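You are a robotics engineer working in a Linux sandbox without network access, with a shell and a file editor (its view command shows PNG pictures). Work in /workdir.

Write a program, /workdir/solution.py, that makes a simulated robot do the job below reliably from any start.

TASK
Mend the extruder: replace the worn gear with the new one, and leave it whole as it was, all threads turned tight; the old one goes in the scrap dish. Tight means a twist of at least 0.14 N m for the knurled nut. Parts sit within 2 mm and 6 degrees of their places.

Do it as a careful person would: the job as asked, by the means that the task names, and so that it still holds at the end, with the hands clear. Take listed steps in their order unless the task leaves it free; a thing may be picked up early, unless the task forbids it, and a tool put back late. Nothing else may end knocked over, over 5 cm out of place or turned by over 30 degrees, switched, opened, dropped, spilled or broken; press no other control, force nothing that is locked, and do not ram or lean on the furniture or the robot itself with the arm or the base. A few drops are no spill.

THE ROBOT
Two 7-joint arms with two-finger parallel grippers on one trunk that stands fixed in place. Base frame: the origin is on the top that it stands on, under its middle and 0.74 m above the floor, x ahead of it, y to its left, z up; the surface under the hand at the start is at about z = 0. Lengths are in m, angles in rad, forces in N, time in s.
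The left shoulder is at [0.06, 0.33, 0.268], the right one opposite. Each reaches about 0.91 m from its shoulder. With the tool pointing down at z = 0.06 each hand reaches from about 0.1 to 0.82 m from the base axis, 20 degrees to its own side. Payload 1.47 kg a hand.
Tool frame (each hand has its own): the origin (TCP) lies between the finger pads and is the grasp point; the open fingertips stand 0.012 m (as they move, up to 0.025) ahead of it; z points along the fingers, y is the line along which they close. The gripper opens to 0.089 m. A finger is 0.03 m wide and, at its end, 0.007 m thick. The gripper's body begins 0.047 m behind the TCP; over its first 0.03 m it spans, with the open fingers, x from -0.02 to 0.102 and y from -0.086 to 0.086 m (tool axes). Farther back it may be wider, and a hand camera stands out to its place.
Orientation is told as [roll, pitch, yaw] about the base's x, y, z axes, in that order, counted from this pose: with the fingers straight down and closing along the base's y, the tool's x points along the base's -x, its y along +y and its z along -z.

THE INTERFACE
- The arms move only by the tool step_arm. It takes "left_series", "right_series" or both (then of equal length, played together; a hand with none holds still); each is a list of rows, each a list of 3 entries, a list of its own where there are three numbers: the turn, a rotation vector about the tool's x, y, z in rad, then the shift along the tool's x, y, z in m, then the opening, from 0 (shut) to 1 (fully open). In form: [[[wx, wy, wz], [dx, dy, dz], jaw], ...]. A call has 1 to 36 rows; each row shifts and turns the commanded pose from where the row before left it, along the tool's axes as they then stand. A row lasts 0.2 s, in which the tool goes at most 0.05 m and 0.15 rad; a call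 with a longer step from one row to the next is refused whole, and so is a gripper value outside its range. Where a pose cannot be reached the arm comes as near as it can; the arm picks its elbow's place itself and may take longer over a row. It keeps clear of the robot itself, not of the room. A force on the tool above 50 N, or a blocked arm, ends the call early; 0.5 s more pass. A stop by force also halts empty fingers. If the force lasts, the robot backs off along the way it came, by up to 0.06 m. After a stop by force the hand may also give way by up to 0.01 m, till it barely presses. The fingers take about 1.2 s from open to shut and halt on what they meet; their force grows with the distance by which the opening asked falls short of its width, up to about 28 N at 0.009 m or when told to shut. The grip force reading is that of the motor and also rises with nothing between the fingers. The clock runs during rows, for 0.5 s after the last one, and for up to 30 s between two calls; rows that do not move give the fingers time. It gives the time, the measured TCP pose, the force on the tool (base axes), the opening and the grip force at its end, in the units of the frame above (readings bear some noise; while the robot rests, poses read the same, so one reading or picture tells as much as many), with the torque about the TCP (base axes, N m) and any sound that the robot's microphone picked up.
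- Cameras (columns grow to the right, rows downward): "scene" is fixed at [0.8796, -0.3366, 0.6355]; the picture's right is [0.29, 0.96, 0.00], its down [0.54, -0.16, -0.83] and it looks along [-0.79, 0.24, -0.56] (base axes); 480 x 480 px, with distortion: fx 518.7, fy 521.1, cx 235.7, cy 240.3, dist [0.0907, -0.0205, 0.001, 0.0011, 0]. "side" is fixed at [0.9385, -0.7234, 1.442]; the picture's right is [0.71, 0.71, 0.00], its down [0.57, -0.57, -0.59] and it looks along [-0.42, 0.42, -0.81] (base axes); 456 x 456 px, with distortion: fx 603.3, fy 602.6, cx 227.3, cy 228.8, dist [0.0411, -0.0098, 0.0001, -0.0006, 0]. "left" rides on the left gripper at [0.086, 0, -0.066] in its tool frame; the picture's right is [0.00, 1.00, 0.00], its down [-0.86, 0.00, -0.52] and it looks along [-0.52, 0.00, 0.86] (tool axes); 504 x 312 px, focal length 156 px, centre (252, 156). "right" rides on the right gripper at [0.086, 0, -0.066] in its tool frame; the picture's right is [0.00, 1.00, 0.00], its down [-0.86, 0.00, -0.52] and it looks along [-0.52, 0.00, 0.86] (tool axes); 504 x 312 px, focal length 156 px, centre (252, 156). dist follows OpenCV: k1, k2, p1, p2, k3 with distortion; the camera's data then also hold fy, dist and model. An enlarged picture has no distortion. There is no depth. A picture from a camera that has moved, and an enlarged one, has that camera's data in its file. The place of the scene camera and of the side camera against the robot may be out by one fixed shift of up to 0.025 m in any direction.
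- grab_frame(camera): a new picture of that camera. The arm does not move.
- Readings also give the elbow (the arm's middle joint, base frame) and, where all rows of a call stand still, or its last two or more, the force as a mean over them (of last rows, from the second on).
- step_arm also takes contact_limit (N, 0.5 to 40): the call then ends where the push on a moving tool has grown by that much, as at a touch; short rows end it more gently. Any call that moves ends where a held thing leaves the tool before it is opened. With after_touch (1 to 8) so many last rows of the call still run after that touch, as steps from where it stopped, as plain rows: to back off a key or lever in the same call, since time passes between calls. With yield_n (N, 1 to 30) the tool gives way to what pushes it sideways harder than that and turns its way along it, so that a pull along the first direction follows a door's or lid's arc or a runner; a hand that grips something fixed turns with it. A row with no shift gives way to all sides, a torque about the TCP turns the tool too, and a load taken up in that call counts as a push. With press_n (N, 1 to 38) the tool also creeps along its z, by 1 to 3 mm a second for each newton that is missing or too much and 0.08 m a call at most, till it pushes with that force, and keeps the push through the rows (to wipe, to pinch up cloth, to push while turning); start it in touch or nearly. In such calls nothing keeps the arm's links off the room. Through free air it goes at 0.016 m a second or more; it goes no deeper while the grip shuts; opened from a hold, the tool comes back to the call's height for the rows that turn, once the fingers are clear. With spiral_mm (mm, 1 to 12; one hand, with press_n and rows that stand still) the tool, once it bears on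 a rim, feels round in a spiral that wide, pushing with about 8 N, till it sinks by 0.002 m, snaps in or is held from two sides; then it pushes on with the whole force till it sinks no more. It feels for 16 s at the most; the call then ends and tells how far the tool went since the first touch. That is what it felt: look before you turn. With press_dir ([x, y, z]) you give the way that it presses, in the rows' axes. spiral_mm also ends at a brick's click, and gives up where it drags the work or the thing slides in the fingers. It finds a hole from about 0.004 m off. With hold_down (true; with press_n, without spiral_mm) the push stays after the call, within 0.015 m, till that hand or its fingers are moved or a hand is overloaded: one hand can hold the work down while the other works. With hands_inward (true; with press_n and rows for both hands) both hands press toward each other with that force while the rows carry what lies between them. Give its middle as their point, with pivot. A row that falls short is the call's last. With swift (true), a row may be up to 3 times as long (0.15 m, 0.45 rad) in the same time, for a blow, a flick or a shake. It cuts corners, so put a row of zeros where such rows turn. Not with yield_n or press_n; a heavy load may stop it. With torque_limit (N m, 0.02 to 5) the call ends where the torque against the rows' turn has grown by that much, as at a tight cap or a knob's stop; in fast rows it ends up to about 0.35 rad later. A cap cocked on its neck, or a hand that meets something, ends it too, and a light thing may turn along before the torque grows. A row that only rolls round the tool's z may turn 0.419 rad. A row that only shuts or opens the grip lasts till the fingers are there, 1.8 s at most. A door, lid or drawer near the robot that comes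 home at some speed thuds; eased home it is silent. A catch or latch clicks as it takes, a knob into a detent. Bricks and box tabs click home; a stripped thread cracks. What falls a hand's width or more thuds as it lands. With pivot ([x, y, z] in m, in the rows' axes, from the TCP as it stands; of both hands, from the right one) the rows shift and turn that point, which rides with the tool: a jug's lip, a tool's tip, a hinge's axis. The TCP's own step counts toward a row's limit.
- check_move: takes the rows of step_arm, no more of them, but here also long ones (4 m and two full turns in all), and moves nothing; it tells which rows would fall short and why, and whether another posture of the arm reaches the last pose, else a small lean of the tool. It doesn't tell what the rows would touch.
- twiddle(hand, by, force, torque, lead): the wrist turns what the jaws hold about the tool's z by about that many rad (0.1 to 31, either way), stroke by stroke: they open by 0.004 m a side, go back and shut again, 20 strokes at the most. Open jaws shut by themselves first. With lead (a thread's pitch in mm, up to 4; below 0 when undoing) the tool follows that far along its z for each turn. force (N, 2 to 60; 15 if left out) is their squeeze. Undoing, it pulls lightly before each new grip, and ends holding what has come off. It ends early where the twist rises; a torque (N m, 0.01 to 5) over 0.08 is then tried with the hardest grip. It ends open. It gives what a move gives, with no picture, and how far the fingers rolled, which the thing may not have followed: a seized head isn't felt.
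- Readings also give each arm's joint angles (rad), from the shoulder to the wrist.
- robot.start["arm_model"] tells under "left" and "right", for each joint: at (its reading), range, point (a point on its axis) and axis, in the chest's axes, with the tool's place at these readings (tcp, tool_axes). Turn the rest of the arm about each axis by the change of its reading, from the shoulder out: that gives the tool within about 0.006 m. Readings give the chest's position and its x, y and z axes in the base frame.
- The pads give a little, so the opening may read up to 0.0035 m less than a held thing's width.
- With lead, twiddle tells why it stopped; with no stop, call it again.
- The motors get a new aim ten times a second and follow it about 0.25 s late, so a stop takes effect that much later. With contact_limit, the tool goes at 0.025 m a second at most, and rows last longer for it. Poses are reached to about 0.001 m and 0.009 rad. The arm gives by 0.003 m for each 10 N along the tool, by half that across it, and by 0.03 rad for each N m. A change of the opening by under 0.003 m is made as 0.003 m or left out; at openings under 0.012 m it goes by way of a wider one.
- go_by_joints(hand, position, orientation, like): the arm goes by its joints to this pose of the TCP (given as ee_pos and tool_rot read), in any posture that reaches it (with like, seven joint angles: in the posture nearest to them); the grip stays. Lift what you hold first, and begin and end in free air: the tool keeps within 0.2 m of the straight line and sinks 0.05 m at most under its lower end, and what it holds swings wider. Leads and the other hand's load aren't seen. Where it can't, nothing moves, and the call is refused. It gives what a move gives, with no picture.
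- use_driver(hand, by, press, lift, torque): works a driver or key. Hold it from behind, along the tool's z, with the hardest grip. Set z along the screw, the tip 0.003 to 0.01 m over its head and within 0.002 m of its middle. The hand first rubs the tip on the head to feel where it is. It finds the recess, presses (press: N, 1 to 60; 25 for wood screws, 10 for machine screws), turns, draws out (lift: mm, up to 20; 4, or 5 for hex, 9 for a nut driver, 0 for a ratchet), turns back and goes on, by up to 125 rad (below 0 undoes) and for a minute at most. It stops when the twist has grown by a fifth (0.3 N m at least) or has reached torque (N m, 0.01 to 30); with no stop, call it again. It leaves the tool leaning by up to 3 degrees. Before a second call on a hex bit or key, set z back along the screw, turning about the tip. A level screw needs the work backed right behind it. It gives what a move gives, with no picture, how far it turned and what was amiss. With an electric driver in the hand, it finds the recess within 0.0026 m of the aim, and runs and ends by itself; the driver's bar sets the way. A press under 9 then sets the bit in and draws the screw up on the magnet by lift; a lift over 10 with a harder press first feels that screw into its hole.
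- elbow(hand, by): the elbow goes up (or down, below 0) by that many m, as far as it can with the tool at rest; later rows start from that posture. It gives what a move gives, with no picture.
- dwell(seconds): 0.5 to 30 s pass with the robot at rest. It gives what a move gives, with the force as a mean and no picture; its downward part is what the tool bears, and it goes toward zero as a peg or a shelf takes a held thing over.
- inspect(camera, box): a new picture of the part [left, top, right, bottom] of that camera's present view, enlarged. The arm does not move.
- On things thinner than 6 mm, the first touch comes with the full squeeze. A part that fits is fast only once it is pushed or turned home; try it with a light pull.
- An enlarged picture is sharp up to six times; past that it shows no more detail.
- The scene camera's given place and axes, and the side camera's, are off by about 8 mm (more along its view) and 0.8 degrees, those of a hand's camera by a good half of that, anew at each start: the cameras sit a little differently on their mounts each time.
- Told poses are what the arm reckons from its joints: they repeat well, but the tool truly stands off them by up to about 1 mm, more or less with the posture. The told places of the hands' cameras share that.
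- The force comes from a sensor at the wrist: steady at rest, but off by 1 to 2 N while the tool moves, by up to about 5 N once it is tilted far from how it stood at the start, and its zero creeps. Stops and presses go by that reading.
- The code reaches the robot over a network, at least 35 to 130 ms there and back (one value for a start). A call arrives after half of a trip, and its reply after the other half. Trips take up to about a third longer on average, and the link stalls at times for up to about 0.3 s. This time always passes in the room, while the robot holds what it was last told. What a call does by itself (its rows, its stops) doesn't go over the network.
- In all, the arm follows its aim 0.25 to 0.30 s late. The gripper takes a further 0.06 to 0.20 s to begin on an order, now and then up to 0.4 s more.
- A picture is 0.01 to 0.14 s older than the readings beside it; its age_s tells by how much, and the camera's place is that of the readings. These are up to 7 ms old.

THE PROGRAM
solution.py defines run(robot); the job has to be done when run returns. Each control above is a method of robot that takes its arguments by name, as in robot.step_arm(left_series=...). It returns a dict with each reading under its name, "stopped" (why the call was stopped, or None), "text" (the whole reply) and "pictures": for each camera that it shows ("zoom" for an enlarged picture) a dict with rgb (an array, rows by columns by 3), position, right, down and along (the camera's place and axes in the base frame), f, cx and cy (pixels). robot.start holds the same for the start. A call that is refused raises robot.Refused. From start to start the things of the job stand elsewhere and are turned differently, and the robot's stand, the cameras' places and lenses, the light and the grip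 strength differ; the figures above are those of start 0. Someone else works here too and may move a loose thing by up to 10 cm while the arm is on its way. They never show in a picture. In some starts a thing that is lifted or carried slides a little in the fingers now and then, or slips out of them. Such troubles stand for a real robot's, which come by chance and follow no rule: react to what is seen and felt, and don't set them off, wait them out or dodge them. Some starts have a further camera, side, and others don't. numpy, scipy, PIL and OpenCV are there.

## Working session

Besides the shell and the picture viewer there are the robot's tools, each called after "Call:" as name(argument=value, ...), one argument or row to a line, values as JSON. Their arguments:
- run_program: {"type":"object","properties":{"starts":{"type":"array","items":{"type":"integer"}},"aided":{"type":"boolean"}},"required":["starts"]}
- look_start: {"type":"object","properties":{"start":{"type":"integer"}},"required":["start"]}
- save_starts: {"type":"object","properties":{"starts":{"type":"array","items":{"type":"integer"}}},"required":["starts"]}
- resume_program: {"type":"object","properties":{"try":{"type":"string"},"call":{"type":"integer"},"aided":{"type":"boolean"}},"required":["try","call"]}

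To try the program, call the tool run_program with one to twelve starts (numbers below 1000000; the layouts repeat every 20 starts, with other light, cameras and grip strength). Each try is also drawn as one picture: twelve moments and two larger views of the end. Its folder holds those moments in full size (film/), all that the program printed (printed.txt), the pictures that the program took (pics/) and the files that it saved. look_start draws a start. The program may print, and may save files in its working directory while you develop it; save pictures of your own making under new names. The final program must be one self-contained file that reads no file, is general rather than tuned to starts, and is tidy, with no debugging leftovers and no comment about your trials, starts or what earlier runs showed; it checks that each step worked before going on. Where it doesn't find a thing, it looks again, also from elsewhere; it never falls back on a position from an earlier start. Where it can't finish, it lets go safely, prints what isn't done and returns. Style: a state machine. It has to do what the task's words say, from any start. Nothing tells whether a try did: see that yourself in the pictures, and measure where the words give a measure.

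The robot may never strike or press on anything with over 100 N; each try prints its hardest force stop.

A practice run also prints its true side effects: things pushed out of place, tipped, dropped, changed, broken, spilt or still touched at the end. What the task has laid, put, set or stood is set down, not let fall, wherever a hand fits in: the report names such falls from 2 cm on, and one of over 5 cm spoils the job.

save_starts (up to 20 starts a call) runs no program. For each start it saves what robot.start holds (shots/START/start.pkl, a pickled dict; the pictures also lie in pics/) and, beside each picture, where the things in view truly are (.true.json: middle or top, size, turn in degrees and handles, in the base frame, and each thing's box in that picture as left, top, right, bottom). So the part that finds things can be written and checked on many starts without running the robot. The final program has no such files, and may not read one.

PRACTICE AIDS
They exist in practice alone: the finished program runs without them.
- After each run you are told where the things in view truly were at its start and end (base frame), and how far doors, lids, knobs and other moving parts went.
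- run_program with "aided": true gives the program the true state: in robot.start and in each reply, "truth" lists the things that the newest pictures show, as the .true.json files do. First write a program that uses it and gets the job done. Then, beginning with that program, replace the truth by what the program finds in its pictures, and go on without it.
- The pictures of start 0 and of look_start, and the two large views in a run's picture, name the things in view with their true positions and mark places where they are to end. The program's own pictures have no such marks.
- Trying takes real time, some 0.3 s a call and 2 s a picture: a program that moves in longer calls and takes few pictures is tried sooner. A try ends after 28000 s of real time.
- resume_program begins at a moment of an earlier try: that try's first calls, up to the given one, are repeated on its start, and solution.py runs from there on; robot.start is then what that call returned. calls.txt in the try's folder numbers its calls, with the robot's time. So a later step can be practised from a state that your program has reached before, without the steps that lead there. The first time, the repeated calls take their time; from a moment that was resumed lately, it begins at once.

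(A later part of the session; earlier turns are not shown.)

Call:
run_program(
  starts=[125,126,127,128,129,130,131,132,133,137,138,139],
)

```text
start 125: the program ran to its end; ended at 727 s after 533 calls; force stops 0; side effects: none; picture: runs/062_start125/film.png
truly, at the start (base frame, m): extruder middle [0.262, -0.18, 0.045], turned 39.0 degrees; new gear middle [0.301, 0.044, 0.015], turned -18.0 degrees; extruder cover middle [0.265, -0.177, 0.08], turned 39.0 degrees; knurled nut middle [0.236, -0.2, 0.09], turned 39.0 degrees; knurled nut middle [0.293, -0.154, 0.09], turned 39.0 degrees; worn gear middle [0.269, -0.173, 0.067], turned 39.0 degrees; scrap dish top [0.212, 0.022, 0.01], turned 148.0 degrees; scrap dish middle [0.212, 0.022, 0.017], turned -32.0 degrees; parts board middle [0.239, 0.011, 0.009], turned 114.0 degrees
truly, at the end (base frame, m): extruder middle [0.258, -0.177, 0.045], turned 40.0 degrees; new gear middle [0.266, -0.171, 0.067], turned -21.0 degrees; extruder cover middle [0.262, -0.174, 0.08], turned 40.0 degrees; knurled nut middle [0.233, -0.198, 0.09], turned 94.0 degrees; knurled nut middle [0.29, -0.151, 0.09], turned -50.0 degrees; worn gear middle [0.212, 0.022, 0.019], turned 104.0 degrees; scrap dish top [0.212, 0.022, 0.01], turned 148.0 degrees; scrap dish middle [0.212, 0.022, 0.017], turned -32.0 degrees; parts board middle [0.239, 0.011, 0.009], turned 114.0 degrees
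The extruder is mended.

start 126: the program ran to its end; ended at 756 s after 563 calls; force stops 0; side effects: none; picture: runs/062_start126/film.png
truly, at the start (base frame, m): extruder middle [0.267, -0.045, 0.045], turned -179.0 degrees; new gear middle [0.353, 0.145, 0.01], turned 147.0 degrees; extruder cover middle [0.263, -0.045, 0.08], turned -179.0 degrees; knurled nut middle [0.3, -0.045, 0.09], turned -179.0 degrees; knurled nut middle [0.226, -0.046, 0.09], turned -179.0 degrees; worn gear middle [0.257, -0.046, 0.067], turned -179.0 degrees; scrap dish top [0.168, 0.084, 0.009], turned 33.0 degrees; parts board middle [0.246, 0.15, 0.009], turned 93.0 degrees; scrap dish middle [0.168, 0.083, 0.016], turned -147.0 degrees
truly, at the end (base frame, m): extruder middle [0.264, -0.048, 0.045], turned -179.0 degrees; new gear middle [0.254, -0.048, 0.067], turned -20.0 degrees; extruder cover middle [0.259, -0.048, 0.08], turned -179.0 degrees; knurled nut middle [0.297, -0.047, 0.09], turned -156.0 degrees; knurled nut middle [0.223, -0.049, 0.09], turned 97.0 degrees; worn gear middle [0.168, 0.081, 0.018], turned 167.0 degrees; scrap dish top [0.169, 0.085, 0.009], turned 33.0 degrees; scrap dish middle [0.169, 0.084, 0.016], turned -147.0 degrees; parts board middle [0.247, 0.15, 0.009], turned 93.0 degrees; orange t-shirt middle [0.235, 0.566, 0.026], its own corners (two of the hem, then the upper outer ends) [[0.324, 0.519, 0.002], [0.207, 0.637, 0.002], [0.188, 0.615, 0.016], [0.258, 0.492, 0.001]], the middle of its top edge [0.127, 0.63, 0.008], 20% lying open
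fit_gear: the new gear did not lie well in the fingers
The extruder is mended.

start 127: the program ran to its end; ended at 772 s after 559 calls; force stops 0; side effects: none; picture: runs/062_start127/film.png
truly, at the start (base frame, m): extruder middle [0.423, -0.081, 0.045], turned 111.0 degrees; new gear middle [0.384, 0.174, 0.015], turned 91.0 degrees; extruder cover middle [0.421, -0.077, 0.08], turned 111.0 degrees; knurled nut middle [0.434, -0.112, 0.09], turned 111.0 degrees; knurled nut middle [0.408, -0.042, 0.09], turned 111.0 degrees; worn gear middle [0.419, -0.071, 0.067], turned 111.0 degrees; scrap dish top [0.238, 0.119, 0.01], turned -123.0 degrees; parts board middle [0.329, 0.174, 0.009], turned 91.0 degrees; scrap dish middle [0.238, 0.119, 0.017], turned 57.0 degrees
truly, at the end (base frame, m): extruder middle [0.422, -0.082, 0.045], turned 109.0 degrees; new gear middle [0.419, -0.073, 0.067], turned 143.0 degrees; extruder cover middle [0.421, -0.078, 0.08], turned 109.0 degrees; knurled nut middle [0.433, -0.114, 0.09], turned 163.0 degrees; knurled nut middle [0.409, -0.043, 0.09], turned 162.0 degrees; worn gear middle [0.239, 0.117, 0.019], turned 108.0 degrees; scrap dish top [0.238, 0.119, 0.01], turned -123.0 degrees; scrap dish middle [0.238, 0.119, 0.017], turned 57.0 degrees; orange t-shirt middle [0.335, 0.566, 0.026], its own corners (two of the hem, then the upper outer ends) [[0.424, 0.519, 0.002], [0.307, 0.637, 0.002], [0.288, 0.615, 0.016], [0.358, 0.492, 0.001]], the middle of its top edge [0.227, 0.63, 0.008], 20% lying open; parts board middle [0.329, 0.174, 0.009], turned 91.0 degrees
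fit_gear: the new gear did not lie well in the fingers
The extruder is mended.

start 128: the program ran to its end; ended at 718 s after 535 calls; force stops 0; side effects: none; picture: runs/062_start128/film.png
truly, at the start (base frame, m): extruder middle [0.356, -0.181, 0.045], turned 61.0 degrees; new gear middle [0.444, 0.119, 0.015], turned -150.0 degrees; extruder cover middle [0.357, -0.178, 0.08], turned 61.0 degrees; knurled nut middle [0.34, -0.21, 0.09], turned 61.0 degrees; knurled nut middle [0.375, -0.145, 0.09], turned 61.0 degrees; worn gear middle [0.36, -0.172, 0.067], turned 61.0 degrees; scrap dish top [0.329, 0.038, 0.01], turned 84.0 degrees; scrap dish middle [0.329, 0.038, 0.017], turned -96.0 degrees; parts board middle [0.361, 0.097, 0.009], turned 108.0 degrees
truly, at the end (base frame, m): extruder middle [0.353, -0.177, 0.045], turned 61.0 degrees; new gear middle [0.358, -0.168, 0.067], turned 118.0 degrees; extruder cover middle [0.355, -0.174, 0.08], turned 61.0 degrees; knurled nut middle [0.337, -0.206, 0.09], turned -151.0 degrees; knurled nut middle [0.373, -0.141, 0.09], turned -76.0 degrees; worn gear middle [0.328, 0.038, 0.019], turned 122.0 degrees; scrap dish top [0.329, 0.038, 0.01], turned 84.0 degrees; scrap dish middle [0.329, 0.038, 0.017], turned -96.0 degrees; parts board middle [0.361, 0.097, 0.009], turned 108.0 degrees
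The extruder is mended.

start 129: the program ran to its end; ended at 753 s after 581 calls; force stops 0; side effects: none; picture: runs/062_start129/film.png
truly, at the start (base frame, m): extruder middle [0.345, -0.126, 0.045], turned 106.0 degrees; new gear middle [0.474, 0.128, 0.015], turned -137.0 degrees; extruder cover middle [0.344, -0.122, 0.08], turned 106.0 degrees; knurled nut middle [0.354, -0.158, 0.09], turned 106.0 degrees; knurled nut middle [0.333, -0.087, 0.09], turned 106.0 degrees; worn gear middle [0.342, -0.116, 0.067], turned 106.0 degrees; scrap dish top [0.302, 0.133, 0.01], turned 97.0 degrees; scrap dish middle [0.302, 0.133, 0.017], turned -83.0 degrees; parts board middle [0.393, 0.165, 0.009], turned 83.0 degrees
truly, at the end (base frame, m): extruder middle [0.342, -0.125, 0.045], turned 108.0 degrees; new gear middle [0.339, -0.116, 0.067], turned -80.0 degrees; extruder cover middle [0.341, -0.121, 0.08], turned 108.0 degrees; knurled nut middle [0.352, -0.156, 0.09], turned 32.0 degrees; knurled nut middle [0.33, -0.086, 0.09], turned -37.0 degrees; worn gear middle [0.302, 0.132, 0.019], turned 58.0 degrees; scrap dish top [0.302, 0.133, 0.01], turned 97.0 degrees; scrap dish middle [0.302, 0.133, 0.017], turned -83.0 degrees; orange t-shirt middle [0.385, 0.566, 0.026], its own corners (two of the hem, then the upper outer ends) [[0.474, 0.519, 0.002], [0.357, 0.637, 0.002], [0.338, 0.615, 0.016], [0.408, 0.492, 0.001]], the middle of its top edge [0.277, 0.63, 0.008], 20% lying open; parts board middle [0.393, 0.165, 0.009], turned 83.0 degrees
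The extruder is mended.

start 130: the program ran to its end; ended at 774 s after 566 calls; force stops 0; side effects: none; picture: runs/062_start130/film.png
truly, at the start (base frame, m): extruder middle [0.4, -0.118, 0.045], turned 32.0 degrees; new gear middle [0.407, 0.12, 0.015], turned 144.0 degrees; extruder cover middle [0.403, -0.116, 0.08], turned 32.0 degrees; knurled nut middle [0.372, -0.136, 0.09], turned 32.0 degrees; knurled nut middle [0.435, -0.097, 0.09], turned 32.0 degrees; worn gear middle [0.408, -0.113, 0.067], turned 32.0 degrees; scrap dish top [0.282, 0.12, 0.009], turned 134.0 degrees; parts board middle [0.33, 0.077, 0.009], turned 118.0 degrees; scrap dish middle [0.282, 0.121, 0.016], turned -46.0 degrees
truly, at the end (base frame, m): extruder middle [0.399, -0.12, 0.045], turned 34.0 degrees; new gear middle [0.407, -0.114, 0.067], turned 121.0 degrees; extruder cover middle [0.403, -0.117, 0.08], turned 34.0 degrees; knurled nut middle [0.371, -0.138, 0.09], turned -70.0 degrees; knurled nut middle [0.433, -0.097, 0.09], turned 62.0 degrees; worn gear middle [0.28, 0.148, 0.015], turned 84.0 degrees; scrap dish top [0.286, 0.131, 0.008], turned 124.0 degrees; scrap dish middle [0.286, 0.132, 0.015], turned -56.0 degrees; parts board middle [0.331, 0.077, 0.009], turned 118.0 degrees; orange t-shirt middle [0.335, 0.516, 0.026], its own corners (two of the hem, then the upper outer ends) [[0.424, 0.469, 0.002], [0.307, 0.587, 0.002], [0.288, 0.565, 0.016], [0.358, 0.442, 0.001]], the middle of its top edge [0.227, 0.58, 0.008], 20% lying open
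fit_cover: stopped in row 5 (right hand): the held thing left the tool; the commanded pose is now the measured one
The extruder is mended.

start 131: the program ran to its end; ended at 732 s after 517 calls; force stops 0; side effects: none; picture: runs/062_start131/film.png
truly, at the start (base frame, m): extruder middle [0.34, -0.141, 0.045], turned 8.0 degrees; new gear middle [0.351, 0.049, 0.015], turned -104.0 degrees; extruder cover middle [0.344, -0.14, 0.08], turned 8.0 degrees; knurled nut middle [0.307, -0.145, 0.09], turned 8.0 degrees; knurled nut middle [0.381, -0.135, 0.09], turned 8.0 degrees; worn gear middle [0.35, -0.139, 0.067], turned 8.0 degrees; scrap dish top [0.244, 0.023, 0.01], turned -96.0 degrees; parts board middle [0.309, 0.009, 0.009], turned 71.0 degrees; scrap dish middle [0.244, 0.023, 0.017], turned 84.0 degrees
truly, at the end (base frame, m): extruder middle [0.34, -0.137, 0.045], turned 6.0 degrees; new gear middle [0.35, -0.136, 0.067], turned -50.0 degrees; extruder cover middle [0.343, -0.137, 0.08], turned 6.0 degrees; knurled nut middle [0.307, -0.141, 0.09], turned 84.0 degrees; knurled nut middle [0.381, -0.133, 0.09], turned -61.0 degrees; worn gear middle [0.244, 0.023, 0.019], turned -51.0 degrees; scrap dish top [0.244, 0.023, 0.01], turned -96.0 degrees; scrap dish middle [0.244, 0.023, 0.017], turned 84.0 degrees; parts board middle [0.309, 0.009, 0.009], turned 71.0 degrees
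The extruder is mended.

start 132: the program ran to its end; ended at 721 s after 536 calls; force stops 0; side effects: none; picture: runs/062_start132/film.png
truly, at the start (base frame, m): extruder middle [0.363, -0.046, 0.045], turned 91.0 degrees; new gear middle [0.44, 0.177, 0.009], turned 28.0 degrees; extruder cover middle [0.363, -0.042, 0.08], turned 91.0 degrees; knurled nut middle [0.364, -0.079, 0.09], turned 91.0 degrees; knurled nut middle [0.362, -0.005, 0.09], turned 91.0 degrees; worn gear middle [0.363, -0.036, 0.067], turned 91.0 degrees; scrap dish top [0.338, 0.105, 0.01], turned 54.0 degrees; scrap dish middle [0.338, 0.105, 0.017], turned -126.0 degrees; parts board middle [0.371, 0.113, 0.009], turned 73.0 degrees
truly, at the end (base frame, m): extruder middle [0.362, -0.042, 0.045], turned 93.0 degrees; new gear middle [0.362, -0.032, 0.067], turned 62.0 degrees; extruder cover middle [0.362, -0.038, 0.08], turned 93.0 degrees; knurled nut middle [0.364, -0.075, 0.09], turned 105.0 degrees; knurled nut middle [0.361, -0.001, 0.09], turned 147.0 degrees; worn gear middle [0.338, 0.105, 0.019], turned 104.0 degrees; scrap dish top [0.338, 0.105, 0.01], turned 54.0 degrees; scrap dish middle [0.338, 0.105, 0.017], turned -126.0 degrees; parts board middle [0.371, 0.113, 0.009], turned 73.0 degrees; orange t-shirt middle [0.335, 0.566, 0.026], its own corners (two of the hem, then the upper outer ends) [[0.424, 0.519, 0.002], [0.307, 0.637, 0.002], [0.288, 0.615, 0.016], [0.358, 0.492, 0.001]], the middle of its top edge [0.227, 0.63, 0.008], 20% lying open
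The extruder is mended.

start 133: the program ran to its end; ended at 726 s after 579 calls; force stops 0; side effects: none; picture: runs/062_start133/film.png
truly, at the start (base frame, m): extruder middle [0.246, -0.132, 0.045], turned 128.0 degrees; new gear middle [0.375, 0.055, 0.015], turned -104.0 degrees; extruder cover middle [0.244, -0.129, 0.08], turned 128.0 degrees; knurled nut middle [0.267, -0.158, 0.09], turned 128.0 degrees; knurled nut middle [0.221, -0.1, 0.09], turned 128.0 degrees; worn gear middle [0.24, -0.124, 0.067], turned 128.0 degrees; scrap dish top [0.316, 0.043, 0.01], turned 174.0 degrees; scrap dish middle [0.315, 0.043, 0.017], turned -6.0 degrees; parts board middle [0.308, 0.11, 0.009], turned 63.0 degrees
truly, at the end (base frame, m): extruder middle [0.244, -0.13, 0.045], turned 128.0 degrees; new gear middle [0.238, -0.122, 0.067], turned -147.0 degrees; extruder cover middle [0.242, -0.127, 0.08], turned 128.0 degrees; knurled nut middle [0.265, -0.155, 0.09], turned 90.0 degrees; knurled nut middle [0.219, -0.097, 0.09], turned 164.0 degrees; worn gear middle [0.277, 0.025, 0.015], turned 123.0 degrees; scrap dish top [0.292, 0.039, 0.008], turned 160.0 degrees; scrap dish middle [0.291, 0.038, 0.015], turned -20.0 degrees; parts board middle [0.308, 0.11, 0.009], turned 63.0 degrees
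fit_cover: the cover does not find its way on
The extruder is mended.

start 137: the program ran to its end; ended at 760 s after 543 calls; force stops 0; side effects: none; picture: runs/062_start137/film.png
truly, at the start (base frame, m): extruder middle [0.228, -0.143, 0.045], turned 48.0 degrees; new gear middle [0.443, 0.149, 0.015], turned 64.0 degrees; extruder cover middle [0.231, -0.14, 0.08], turned 48.0 degrees; knurled nut middle [0.206, -0.167, 0.09], turned 48.0 degrees; knurled nut middle [0.256, -0.112, 0.09], turned 48.0 degrees; worn gear middle [0.235, -0.135, 0.067], turned 48.0 degrees; scrap dish top [0.299, 0.131, 0.01], turned -122.0 degrees; parts board middle [0.361, 0.155, 0.009], turned 77.0 degrees; scrap dish middle [0.299, 0.131, 0.017], turned 58.0 degrees
truly, at the end (base frame, m): extruder middle [0.229, -0.143, 0.045], turned 48.0 degrees; new gear middle [0.236, -0.135, 0.067], turned -39.0 degrees; extruder cover middle [0.231, -0.14, 0.08], turned 48.0 degrees; knurled nut middle [0.207, -0.167, 0.09], turned 6.0 degrees; knurled nut middle [0.256, -0.112, 0.09], turned 112.0 degrees; worn gear middle [0.299, 0.13, 0.019], turned 105.0 degrees; scrap dish top [0.299, 0.131, 0.01], turned -122.0 degrees; scrap dish middle [0.299, 0.131, 0.017], turned 58.0 degrees; parts board middle [0.361, 0.155, 0.009], turned 77.0 degrees
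The extruder is mended.

start 138: the program ran to its end; ended at 769 s after 541 calls; force stops 0; side effects: none; picture: runs/062_start138/film.png
truly, at the start (base frame, m): extruder middle [0.349, -0.217, 0.045], turned 86.0 degrees; new gear middle [0.324, -0.033, 0.015], turned -85.0 degrees; extruder cover middle [0.349, -0.213, 0.08], turned 86.0 degrees; knurled nut middle [0.346, -0.25, 0.09], turned 86.0 degrees; knurled nut middle [0.352, -0.176, 0.09], turned 86.0 degrees; worn gear middle [0.35, -0.207, 0.067], turned 86.0 degrees; scrap dish top [0.258, 0.046, 0.01], turned -38.0 degrees; scrap dish middle [0.258, 0.046, 0.017], turned 142.0 degrees; parts board middle [0.23, -0.007, 0.009], turned 97.0 degrees
truly, at the end (base frame, m): extruder middle [0.35, -0.209, 0.045], turned 84.0 degrees; new gear middle [0.35, -0.199, 0.067], turned -122.0 degrees; extruder cover middle [0.35, -0.206, 0.08], turned 84.0 degrees; knurled nut middle [0.346, -0.242, 0.09], turned -131.0 degrees; knurled nut middle [0.354, -0.168, 0.09], turned 137.0 degrees; worn gear middle [0.258, 0.048, 0.019], turned 92.0 degrees; scrap dish top [0.259, 0.046, 0.01], turned -38.0 degrees; scrap dish middle [0.259, 0.046, 0.017], turned 142.0 degrees; parts board middle [0.23, -0.007, 0.009], turned 97.0 degrees
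The extruder is mended.

start 139: the program ran to its end; ended at 900 s after 611 calls; force stops 0; side effects: none; picture: runs/062_start139/film.png
truly, at the start (base frame, m): extruder middle [0.204, 0.028, 0.045], turned 29.0 degrees; new gear middle [0.353, 0.193, 0.015], turned -131.0 degrees; extruder cover middle [0.207, 0.03, 0.08], turned 29.0 degrees; knurled nut middle [0.175, 0.013, 0.09], turned 29.0 degrees; knurled nut middle [0.24, 0.048, 0.09], turned 29.0 degrees; worn gear middle [0.213, 0.033, 0.067], turned 29.0 degrees; scrap dish top [0.221, 0.21, 0.01], turned -94.0 degrees; orange t-shirt middle [0.285, 0.616, 0.026], its own corners (two of the hem, then the upper outer ends) [[0.374, 0.569, 0.002], [0.257, 0.687, 0.002], [0.238, 0.665, 0.016], [0.307, 0.542, 0.001]], the middle of its top edge [0.177, 0.68, 0.008], 20% lying open; parts board middle [0.278, 0.219, 0.009], turned 101.0 degrees; scrap dish middle [0.221, 0.21, 0.017], turned 86.0 degrees
truly, at the end (base frame, m): extruder middle [0.204, 0.025, 0.045], turned 30.0 degrees; new gear middle [0.213, 0.03, 0.067], turned -159.0 degrees; extruder cover middle [0.208, 0.027, 0.08], turned -150.0 degrees; knurled nut middle [0.175, 0.008, 0.09], turned 178.0 degrees; knurled nut middle [0.239, 0.045, 0.09], turned 127.0 degrees; worn gear middle [0.221, 0.21, 0.019], turned -48.0 degrees; scrap dish top [0.221, 0.21, 0.01], turned -94.0 degrees; scrap dish middle [0.221, 0.21, 0.017], turned 86.0 degrees; parts board middle [0.278, 0.219, 0.009], turned 101.0 degrees; orange t-shirt middle [0.285, 0.616, 0.026], its own corners (two of the hem, then the upper outer ends) [[0.374, 0.569, 0.002], [0.257, 0.687, 0.002], [0.238, 0.665, 0.016], [0.307, 0.542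, 0.001]], the middle of its top edge [0.177, 0.68, 0.008], 20% lying open
park_nut: stopped in row 20 (right hand): the held thing left the tool; the commanded pose is now the measured one
fit_cover: stopped in row 23 (right hand): the held thing left the tool; the commanded pose is now the measured one
fit_cover: the cover lay hemmed in
fit_cover: stopped in row 11 (right hand): the held thing left the tool; the commanded pose is now the measured one
fit_cover: the cover lay hemmed in
The extruder is mended.
```

```bash
cd /workdir; ls; wc -l src/*.py; cat dev/build.sh; cat dev/tr; cat dev/sh; ls runs | tail -15
```

```text
dev
pics
runs
shots
solution.py
src
start0
   92 src/a_head.py
  127 src/b_shapes.py
  161 src/c_vision.py
  188 src/d_hand.py
  164 src/e_find.py
  567 src/f_cell.py
  401 src/g_job.py
 1700 total
#!/bin/sh
# build.sh [final]
cd /workdir
if [ "$1" = final ]; then cat src/[a-g]_*.py > solution.py; else cat src/[a-g]_*.py dev/log.py $1 > solution.py; fi
python3 -c "import ast;ast.parse(open('solution.py').read())" && wc -l solution.py
#!/bin/sh
# tr run before [nth]  : log lines before each trouble
grep -B$2 TROUBLE /workdir/runs/$1/log.txt | sed 's/  */ /g; s/q3 [-0-9.]* //; s/stopped in row/r/; s/(.* hand)://; s/Tz [-0-9.]* //' | cut -c1-140
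#!/bin/sh
# sh run t0 t1 : compact log
awk -v a=$2 -v b=$3 '$1>=a && $1<=b' /workdir/runs/$1/log.txt | sed 's/  */ /g; s/ min elbow.*//; s/stopped in row/r/; s/q3 [-0-9.]* //; s/Tz [-0-9.]* //; s/ex[-0-9.]* //; s/(.* hand)://' | cut -c1-${4:-125}
061_start122
061_start123
061_start124
062_start125
062_start126
062_start127
062_start128
062_start129
062_start130
062_start131
062_start132
062_start133
062_start137
062_start138
062_start139
```

```bash
cd /workdir; cat src/g_job.py
```

```text
# ---------------------------------------------------------------- the job

PITCH = 0.8 * MM
THREAD_HELD = 4.1 * MM
TWIST = 0.21
TRIES = 14


class State(Enum):
    """Each state is run by the Job method of its name, which gives the next state or raises Trouble."""
    SURVEY = 'finding the extruder'
    CALIBRATE = 'measuring the extruder'
    UNDO_NUT = 'undoing the nuts'
    PARK_NUT = 'laying the nuts aside'
    PARK_COVER = 'taking the cover off'
    SCRAP_GEAR = 'putting the worn gear in the scrap dish'
    FIT_GEAR = 'fitting the new gear'
    FIT_COVER = 'putting the cover back'
    START_NUT = 'putting the nuts back'
    TIGHTEN_NUT = 'tightening the nuts'
    INSPECT = 'the last check'
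    DONE = 'nothing'


def sits(thing, seat, within):
    off = place(thing.pose) - seat
    return length(flat(off)) < within and abs(off[2]) < 4.5 * MM and tilt(thing.pose) < 0.06


class Job:
    def __init__(self, robot):
        self.robot = robot
        self.hands = [Hand(robot, side) for side in ('left', 'right')]
        self.bench = self.hand = None
        self.stud, self.loose = 0, {0, 1}
        self.gauged = self.mended = False
        self.cover_turn = 0.0

    @property
    def nut(self):
        return self.bench.nuts[self.stud]

    def seat(self, point):
        return apply(self.bench.frame.pose, point)

    def nut_seat(self, stud):
        return self.seat(X * STUD_X * (2 * stud - 1) + UP * NUT_HEIGHT)

    # ---- getting ready

    def survey(self):
        """Finds the things roughly, picks the hand that reaches them best and clears the other away."""
        views = [View(self.robot.grab_frame(camera=name)['pictures'][name]) for name in self.robot.start['pictures']]
        for hand, yaw in ((None, 0), (self.hands[0], 1.5), (self.hands[1], -1.5)):
            if hand is not None:
                hand.travel(pointing_down((0.38, 0.22 * hand.sign, 0.3), yaw + np.pi))
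                views.append(hand.look())
            cover = sight(views, 'red', FRAME.height, 2 * COVER_HALF)
            dish = sight(views, 'green', DISH_RIM, (DISH_SIZE, DISH_SIZE))
            board = sight(views, 'blue', 6 * MM, (0.19, 0.11))
            if cover is not None and dish is not None:
                break
        else:
            raise Trouble('the cover or the scrap dish is not to be seen')
        board = dish if board is None else board

        def margin(hand):
            distances = [length(flat(place(T) - hand.shoulder)) for T in (cover, dish, board)]
            return min(min(distances) - 0.22, 0.72 - max(distances))
        idle, self.hand = sorted(self.hands, key=margin)
        aside = np.array([0.38, 0.55 * idle.sign, 0.3])
        idle.travel(pointing_down(aside, idle.yaw_for(aside, idle.wrist)))
        self.bench = Bench(self.hand, cover, board, dish)
        return State.CALIBRATE

    def calibrate(self):
        """Looks at the cover from all round; that fixes both its pose and the camera's."""
        bench, hand = self.bench, self.hand
        guess = bench.frame.pose = bench.find_colour('red', FRAME.height, 2 * COVER_HALF, place(bench.frame.pose))
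        at = flat(place(guess)) + UP * (CLEAR + 5 * MM)
        views, fits, cameras = [], [], []
        for wrist, pitch, higher in ((-2.3, 0, 0), (-1.5, 0.35, 0), (-1.1, 0, 0.04), (0, 0, 0), (0, -0.35, 0),
                                     (1.1, 0, 0), (1.5, 0.35, 0), (1.6, -0.3, 0), (2.3, 0, 0)):
            bench.go(pointing_down(at + UP * higher, hand.yaw_for(at, wrist), pitch))
            tool = hand.tool
            view = bench.look_at(COVER, guess, 0.012)
            cameras.append(inverse(tool) @ view.told)
            fit = detect(view, COVER, [guess], 0.02, 0.012)
            if fit.quality > SEEN:
                views.append(view)
                fits.append(fit)
        if len(views) < 7:
            raise Trouble('the cover is not where it was first seen')
        mount, cover, misfit = calibrate(views, fits)
        if misfit > 2.5:
            raise Trouble('the pictures of the cover do not agree')
        hand.camera, hand.mount, bench.table = mean_pose(cameras), mount, cover[2, 3] - FRAME.height
        bench.frame.pose = bench.cover.pose = pose(place(cover), heading(cover))
        for stud, nut in enumerate(bench.nuts):
            nut.pose = pose(self.nut_seat(stud))
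        bench.map_table()
        return State.UNDO_NUT

    def take_cover_pose(self, T):
        """The cover on its posts tells where the extruder is; the nuts on it go along."""
        bench, before = self.bench, self.bench.frame.pose
        bench.cover.pose = pose(flat(place(T)) + UP * before[2, 3], heading(T))
        bench.frame.pose = bench.cover.pose @ pose(yaw=-self.cover_turn)
        for nut in bench.nuts:
            if nut is not bench.held and length(place(nut.pose) - place(before)) < 0.045:
                nut.pose = bench.frame.pose @ inverse(before) @ nut.pose

    def find_closed(self):
        """Measures the extruder by its cover."""
        bench, before = self.bench, self.bench.cover.pose
        bench.hover(place(before), CLEAR)
        if not bench.see(bench.cover):
            found = bench.find_colour('red', before[2, 3], 2 * COVER_HALF, place(before))
            self.take_cover_pose(pose(place(found), heading(before) + wrap(heading(found) - heading(before), np.pi)))
            bench.hover(place(found), CLEAR)
            if not bench.see(bench.cover):
                raise Trouble('the cover cannot be seen clearly')
        self.take_cover_pose(bench.cover.pose)

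    # ---- turning a nut

    def nut_height(self):
        """How far the nut stands over its seat, or None if it is not upright on its stud."""
        off = place(self.nut.pose) - self.nut_seat(self.stud)
        return off[2] if length(flat(off)) < 3 * MM and tilt(self.nut.pose) < 0.1 else None

    def sight_nut(self):
        """Looks, from a second side if need be, whether the nut is on its stud."""
        bench = self.bench
        self.find_closed()
        bench.hover(self.nut_seat(self.stud), CLEAR)
        return (bench.see(self.nut) or bench.see_from_above(self.nut)) and self.nut_height() is not None

    def surround_nut(self):
        self.bench.surround(self.nut, pointing_down(place(self.nut.pose) + UP * NUT.above, heading(self.hand.tool)))

    def regrip(self, wrist, steer=0.0):
        """Lets go of the nut, swings the wrist and takes the nut again; gives its height over its seat.

        Strokes can walk the extruder along; a grip up to steer off the middle leads it back.
        """
        bench, hand, nut = self.bench, self.hand, self.nut
        hand.grip(NUT.width + 9 * MM)
        hand.spin(hand.free_turn(wrist))
        if not bench.see(nut, 6 * MM) or tilt(nut.pose) > 0.1:
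            raise Trouble('the nut is not to be seen upright on its stud')
        off = place(nut.pose) - self.nut_seat(self.stud)
        back = -unit(flat(off)) * np.clip(length(flat(off)) - 2 * MM, 0, steer)
        hand.move(pointing_down(place(nut.pose) + back + UP * NUT.above, heading(hand.tool)))
        bench.close_on(nut)
        return off[2]

    def undo_nut(self):
        bench, hand, nut = self.bench, self.hand, self.nut
        if not self.sight_nut():
            bench.find(nut)
            if self.nut_height() is None:
                return State.START_NUT if self.mended else State.PARK_NUT
        self.surround_nut()
        if not self.gauged:
            bench.frame.pose = bench.cover.pose = raised(bench.frame.pose, nut.pose[2, 3] - self.nut_seat(0)[2])
            self.gauged = True
        for _ in range(20):
            height = self.regrip(-WRIST_LIMIT, steer=2.5 * MM)
            stroke, left = hand.free_turn(WRIST_LIMIT), (THREAD_HELD - height) / PITCH * TURN
            if left > 0:
                hand.spin(min(stroke, left), PITCH, 0.14 if height < 0.4 * MM else 0.41)
            if left < stroke + 1.5:
                break
        else:
            raise Trouble('the nut does not rise on its stud')
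        self.regrip(-1.2)
        if 'come off' not in hand.twiddle(by=-14, lead=-PITCH / MM):
            raise Trouble('the nut has not come off yet')
        bench.close_on(nut)
        nut.pose = pose(place(hand.tool) - UP * NUT.above)
        bench.lift(nut)
        return State.START_NUT if self.mended else State.PARK_NUT

    def park_nut(self):
        self.bench.park(self.nut)
        self.stud = 1 - self.stud
        return State.UNDO_NUT if self.stud else State.PARK_COVER

    def look_at_stud(self, yaw):
        """A picture of the cover that shows the stud that is due, even past a nut in the hand."""
        self.bench.go(pointing_down(flat(self.nut_seat(self.stud)) + UP * CLEAR, yaw) @ pose(-0.015 * X))
        return self.hand.look(around(self.bench.frame.pose, COVER_HALF + 5 * MM, 0, NUT_HEIGHT))

    def find_stud(self, views):
        """Measures the stud in views from two sides; gives the nut's seat."""
        bench = self.bench
        fits = [pin_down(view, COVER, bench.cover.pose, 6 * MM, play=STANDING) for view in views]
        cover = best(fits)
        if cover.quality < SEEN - 0.1 or length(place(fits[0].pose) - place(fits[1].pose)) > 2 * MM:
            self.find_closed()
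            raise Trouble('the extruder has been moved')
        self.take_cover_pose(cover.pose)
        guess = pose(self.nut_seat(self.stud) - UP * NUT_HEIGHT)
        fit = best(refine(views, stud_edges, pose(shift) @ guess, STANDING * (1, 1, 0, 0, 0, 0))
                   for shift in grid((X, 0.6 * MM, 0.6 * MM), (Y, 0.6 * MM, 0.6 * MM)))
        agrees = fit.quality > 0.4 and length(place(fit.pose) - place(guess)) < 1.5 * MM
        return place(fit.pose if agrees else guess) + UP * NUT_HEIGHT

    def takes_thread(self):
        """Turns the nut with a light push, and tries it with a light pull."""
        bench, hand = self.bench, self.hand
        bench.measure_grip()
        axis, start = pose(place(hand.tool @ bench.grip)), raised(hand.tool, -MM)
        turns = np.linspace(0, hand.free_turn(-WRIST_LIMIT), 36)
        hand.follow([hand.tool] + [axis @ pose(UP * PITCH * a / TURN, a) @ inverse(axis) @ start for a in turns])
        if not hand.rise(10 * MM, 0.5 * MM, contact_limit=3):
            return True
        hand.spin(-turns[-1])
        return False

    def start_nut(self):
        bench, hand, nut = self.bench, self.hand, self.nut
        if bench.held is None:
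            self.find_closed()
        first = self.look_at_stud(hand.yaw_for(self.nut_seat(self.stud), 0.4))
        yaw = heading(hand.tool) + hand.free_turn(WRIST_LIMIT - 0.2)
        if bench.pick(nut, unless=lambda: self.nut_height() is not None):
            seat = self.find_stud([first, self.look_at_stud(yaw)])
            self.check_grip(0.1, 5 * MM)
            bench.thread_on(seat, yaw, 5.4 * MM, further=1, holds=self.takes_thread)
            bench.release(9 * MM)
        return State.TIGHTEN_NUT

    def tighten_nut(self):
        bench, hand, nut = self.bench, self.hand, self.nut
        if length(place(hand.tool) - place(nut.pose)) > 0.025:
            if not self.sight_nut():
                return State.START_NUT
            self.surround_nut()
        for _ in range(20):
            height = self.regrip(WRIST_LIMIT, steer=2.5 * MM)
            if not hand.spin(hand.free_turn(-WRIST_LIMIT), PITCH, 0.41 if height > MM else 0.14, torque_limit=0.1):
                break
        if self.regrip(1.2) > SEATED:
            bench.recover()
            return State.UNDO_NUT
        for _ in range(4):
            if 'torque asked for' in hand.twiddle(by=0.5, lead=PITCH / MM, force=30, torque=TWIST):
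                break
            self.regrip(1.2)
        else:
            raise Trouble('the nut is down, but the twist has not risen enough')
        hand.grip(NUT.opening)
        hand.rise(0.03, 0.01)
        self.loose.discard(self.stud)
        self.stud = min(self.loose, default=0)
        return State.START_NUT if self.loose else State.INSPECT

    # ---- the cover and the gears

    def check_grip(self, lean, offset):
        """Sets the held thing down, to take it anew, if it has slid too far in the fingers."""
        bench, thing = self.bench, self.bench.held
        seen = bench.measure_grip()
        slid = length(place(bench.grip) - UP * thing.kind.above)
        if not seen or tilt(FLIP @ bench.grip) > lean or slid > offset:
            bench.park(thing)
            raise Trouble(f'the {thing.name} did not lie well in the fingers')

    def park_cover(self):
        bench = self.bench
        bench.park(bench.cover)
        return State.SCRAP_GEAR

    def open_up(self):
        """Finds which way round the opened extruder stands, and the worn gear in it."""
        bench = self.bench
        bench.go(pointing_down(flat(place(bench.frame.pose)) + UP * CLEAR, bench.along_frame()) @ pose(-0.06 * X))
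        view = bench.look_at(FRAME, bench.frame.pose, 0.01)
        fit = best(pin_down(view, FRAME, bench.frame.pose @ pose(yaw=turn), 6 * MM, play=STANDING)
                   for turn in (0, np.pi))
        before = bench.frame.pose
        if fit.quality > bench.frame.seen:
            bench.frame.pose = fit.pose
        else:
            bench.hunt(bench.frame, place(before))
        if abs(wrap(heading(before) - heading(bench.frame.pose))) > np.pi / 2:
            self.cover_turn = np.pi
            bench.nuts.reverse()
        bench.old_gear.pose = pose(self.seat(GEAR_SEAT))

    def find_dish(self):
        bench = self.bench
        bench.dish = bench.find_colour('green', bench.table + DISH_RIM, (DISH_SIZE, DISH_SIZE), place(bench.dish))

    def is_scrapped(self):
        """Whether the worn gear's tan covers enough of the inside of the dish."""
        self.find_dish()
        inside = apply(self.bench.dish, grid((X, 0.03, 2 * MM), (Y, 0.03, 2 * MM)))
        view = self.hand.look(inside)
        r, g, b = sample(view.rgb, view.project(inside)[None])[0].T
        return np.mean((r > g) & (r > 1.4 * b)) > 0.15

    def scrap_gear(self):
        """Sets the gear down with the fingers across the dish's corners, where they have room to open."""
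        bench, gear = self.bench, self.bench.old_gear
        if gear.pose is None:
            self.open_up()
        elif bench.held is None and self.is_scrapped():
            return State.INSPECT if self.mended else State.FIT_GEAR
        bench.pick(gear)
        self.find_dish()
        self.check_grip(0.2, 6 * MM)
        floor = flat(place(bench.dish)) + UP * (bench.table + 7 * MM)
        bench.set_down(floor, heading(bench.dish) + (np.arange(4) + 0.5) * TURN / 4, spare=5 * MM)
        return State.SCRAP_GEAR

    def fit_gear(self):
        bench, hand, gear = self.bench, self.hand, self.bench.new_gear
        bench.pick(gear)
        bench.find_frame()
        self.check_grip(0.2, 4 * MM)
        seat = self.seat(GEAR_SEAT)
        bench.thread_on(seat, bench.along_frame(), 14.5 * MM, spiral=True)
        bench.push_home(seat, wiggle=0.05)
        bench.release()
        hand.rise(0.04, 0.01)
        bench.find_frame()
        if not bench.see(gear) or not sits(gear, self.seat(GEAR_SEAT), 3 * MM):
            raise Trouble('the new gear does not sit on its pin')
        return State.FIT_COVER

    def fit_cover(self):
        bench, hand, cover = self.bench, self.hand, self.bench.cover
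        bench.pick(cover)
        bench.find_frame()
        self.check_grip(0.2, 5 * MM)
        seat = place(bench.frame.pose)
        yaw = heading(bench.frame.pose) + self.cover_turn + heading(hand.tool) - heading(hand.tool @ bench.grip)
        if abs(hand.wrist_for(seat, yaw)) > WRIST_LIMIT:
            yaw, self.cover_turn = yaw + np.pi, np.pi - self.cover_turn
        bench.thread_on(seat, yaw, 13.3 * MM, further=6)
        bench.push_home(seat)
        bench.release()
        hand.rise(0.04, 0.01)
        if not bench.see(cover) or not sits(cover, seat, 4 * MM):
            raise Trouble('the cover does not sit on its posts')
        self.take_cover_pose(cover.pose)
        self.mended = True
        return State.START_NUT

    def inspect(self):
        """Sees that both nuts are down and that the worn gear is still in the dish."""
        for self.stud in (0, 1):
            if not self.sight_nut() or self.nut_height() > 2 * MM:
                return State.TIGHTEN_NUT
        return State.DONE if self.is_scrapped() else State.SCRAP_GEAR

    # ---- the state machine

    def attempt(self, action):
        """Runs an action; gives what it gives, or None after trouble."""
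        try:
            return action()
        except (Trouble, self.robot.Refused) as trouble:
            print(f'{action.__name__}: {trouble}')
        except (ArithmeticError, ValueError, cv2.error) as error:
            print(f'{action.__name__}: the pictures could not be evaluated ({error})')

    def let_go(self):
        if self.bench.held is not None:
            self.bench.park(self.bench.held)

    def withdraw(self):
        self.bench.hover(place(self.hand.tool), 0.25, self.hand.wrist)

    def run(self):
        state, tries = State.SURVEY, Counter()
        try:
            while state is not State.DONE and tries[state, self.stud] < TRIES:
                tries[state, self.stud] += 1
                following = self.attempt(getattr(self, state.name.lower()))
                if following is None and self.bench is not None:
                    self.attempt(self.bench.recover)
                state = following or state
        except Lost as lost:
            print(lost)
        if self.bench is not None:
            self.attempt(self.let_go)
            self.attempt(self.withdraw)
        if state is State.DONE:
            print('The extruder is mended.')
        else:
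            print('Not done:', ', '.join(step.value for step in list(State)[list(State).index(state):-1]))


def run(robot):
    Job(robot).run()
```

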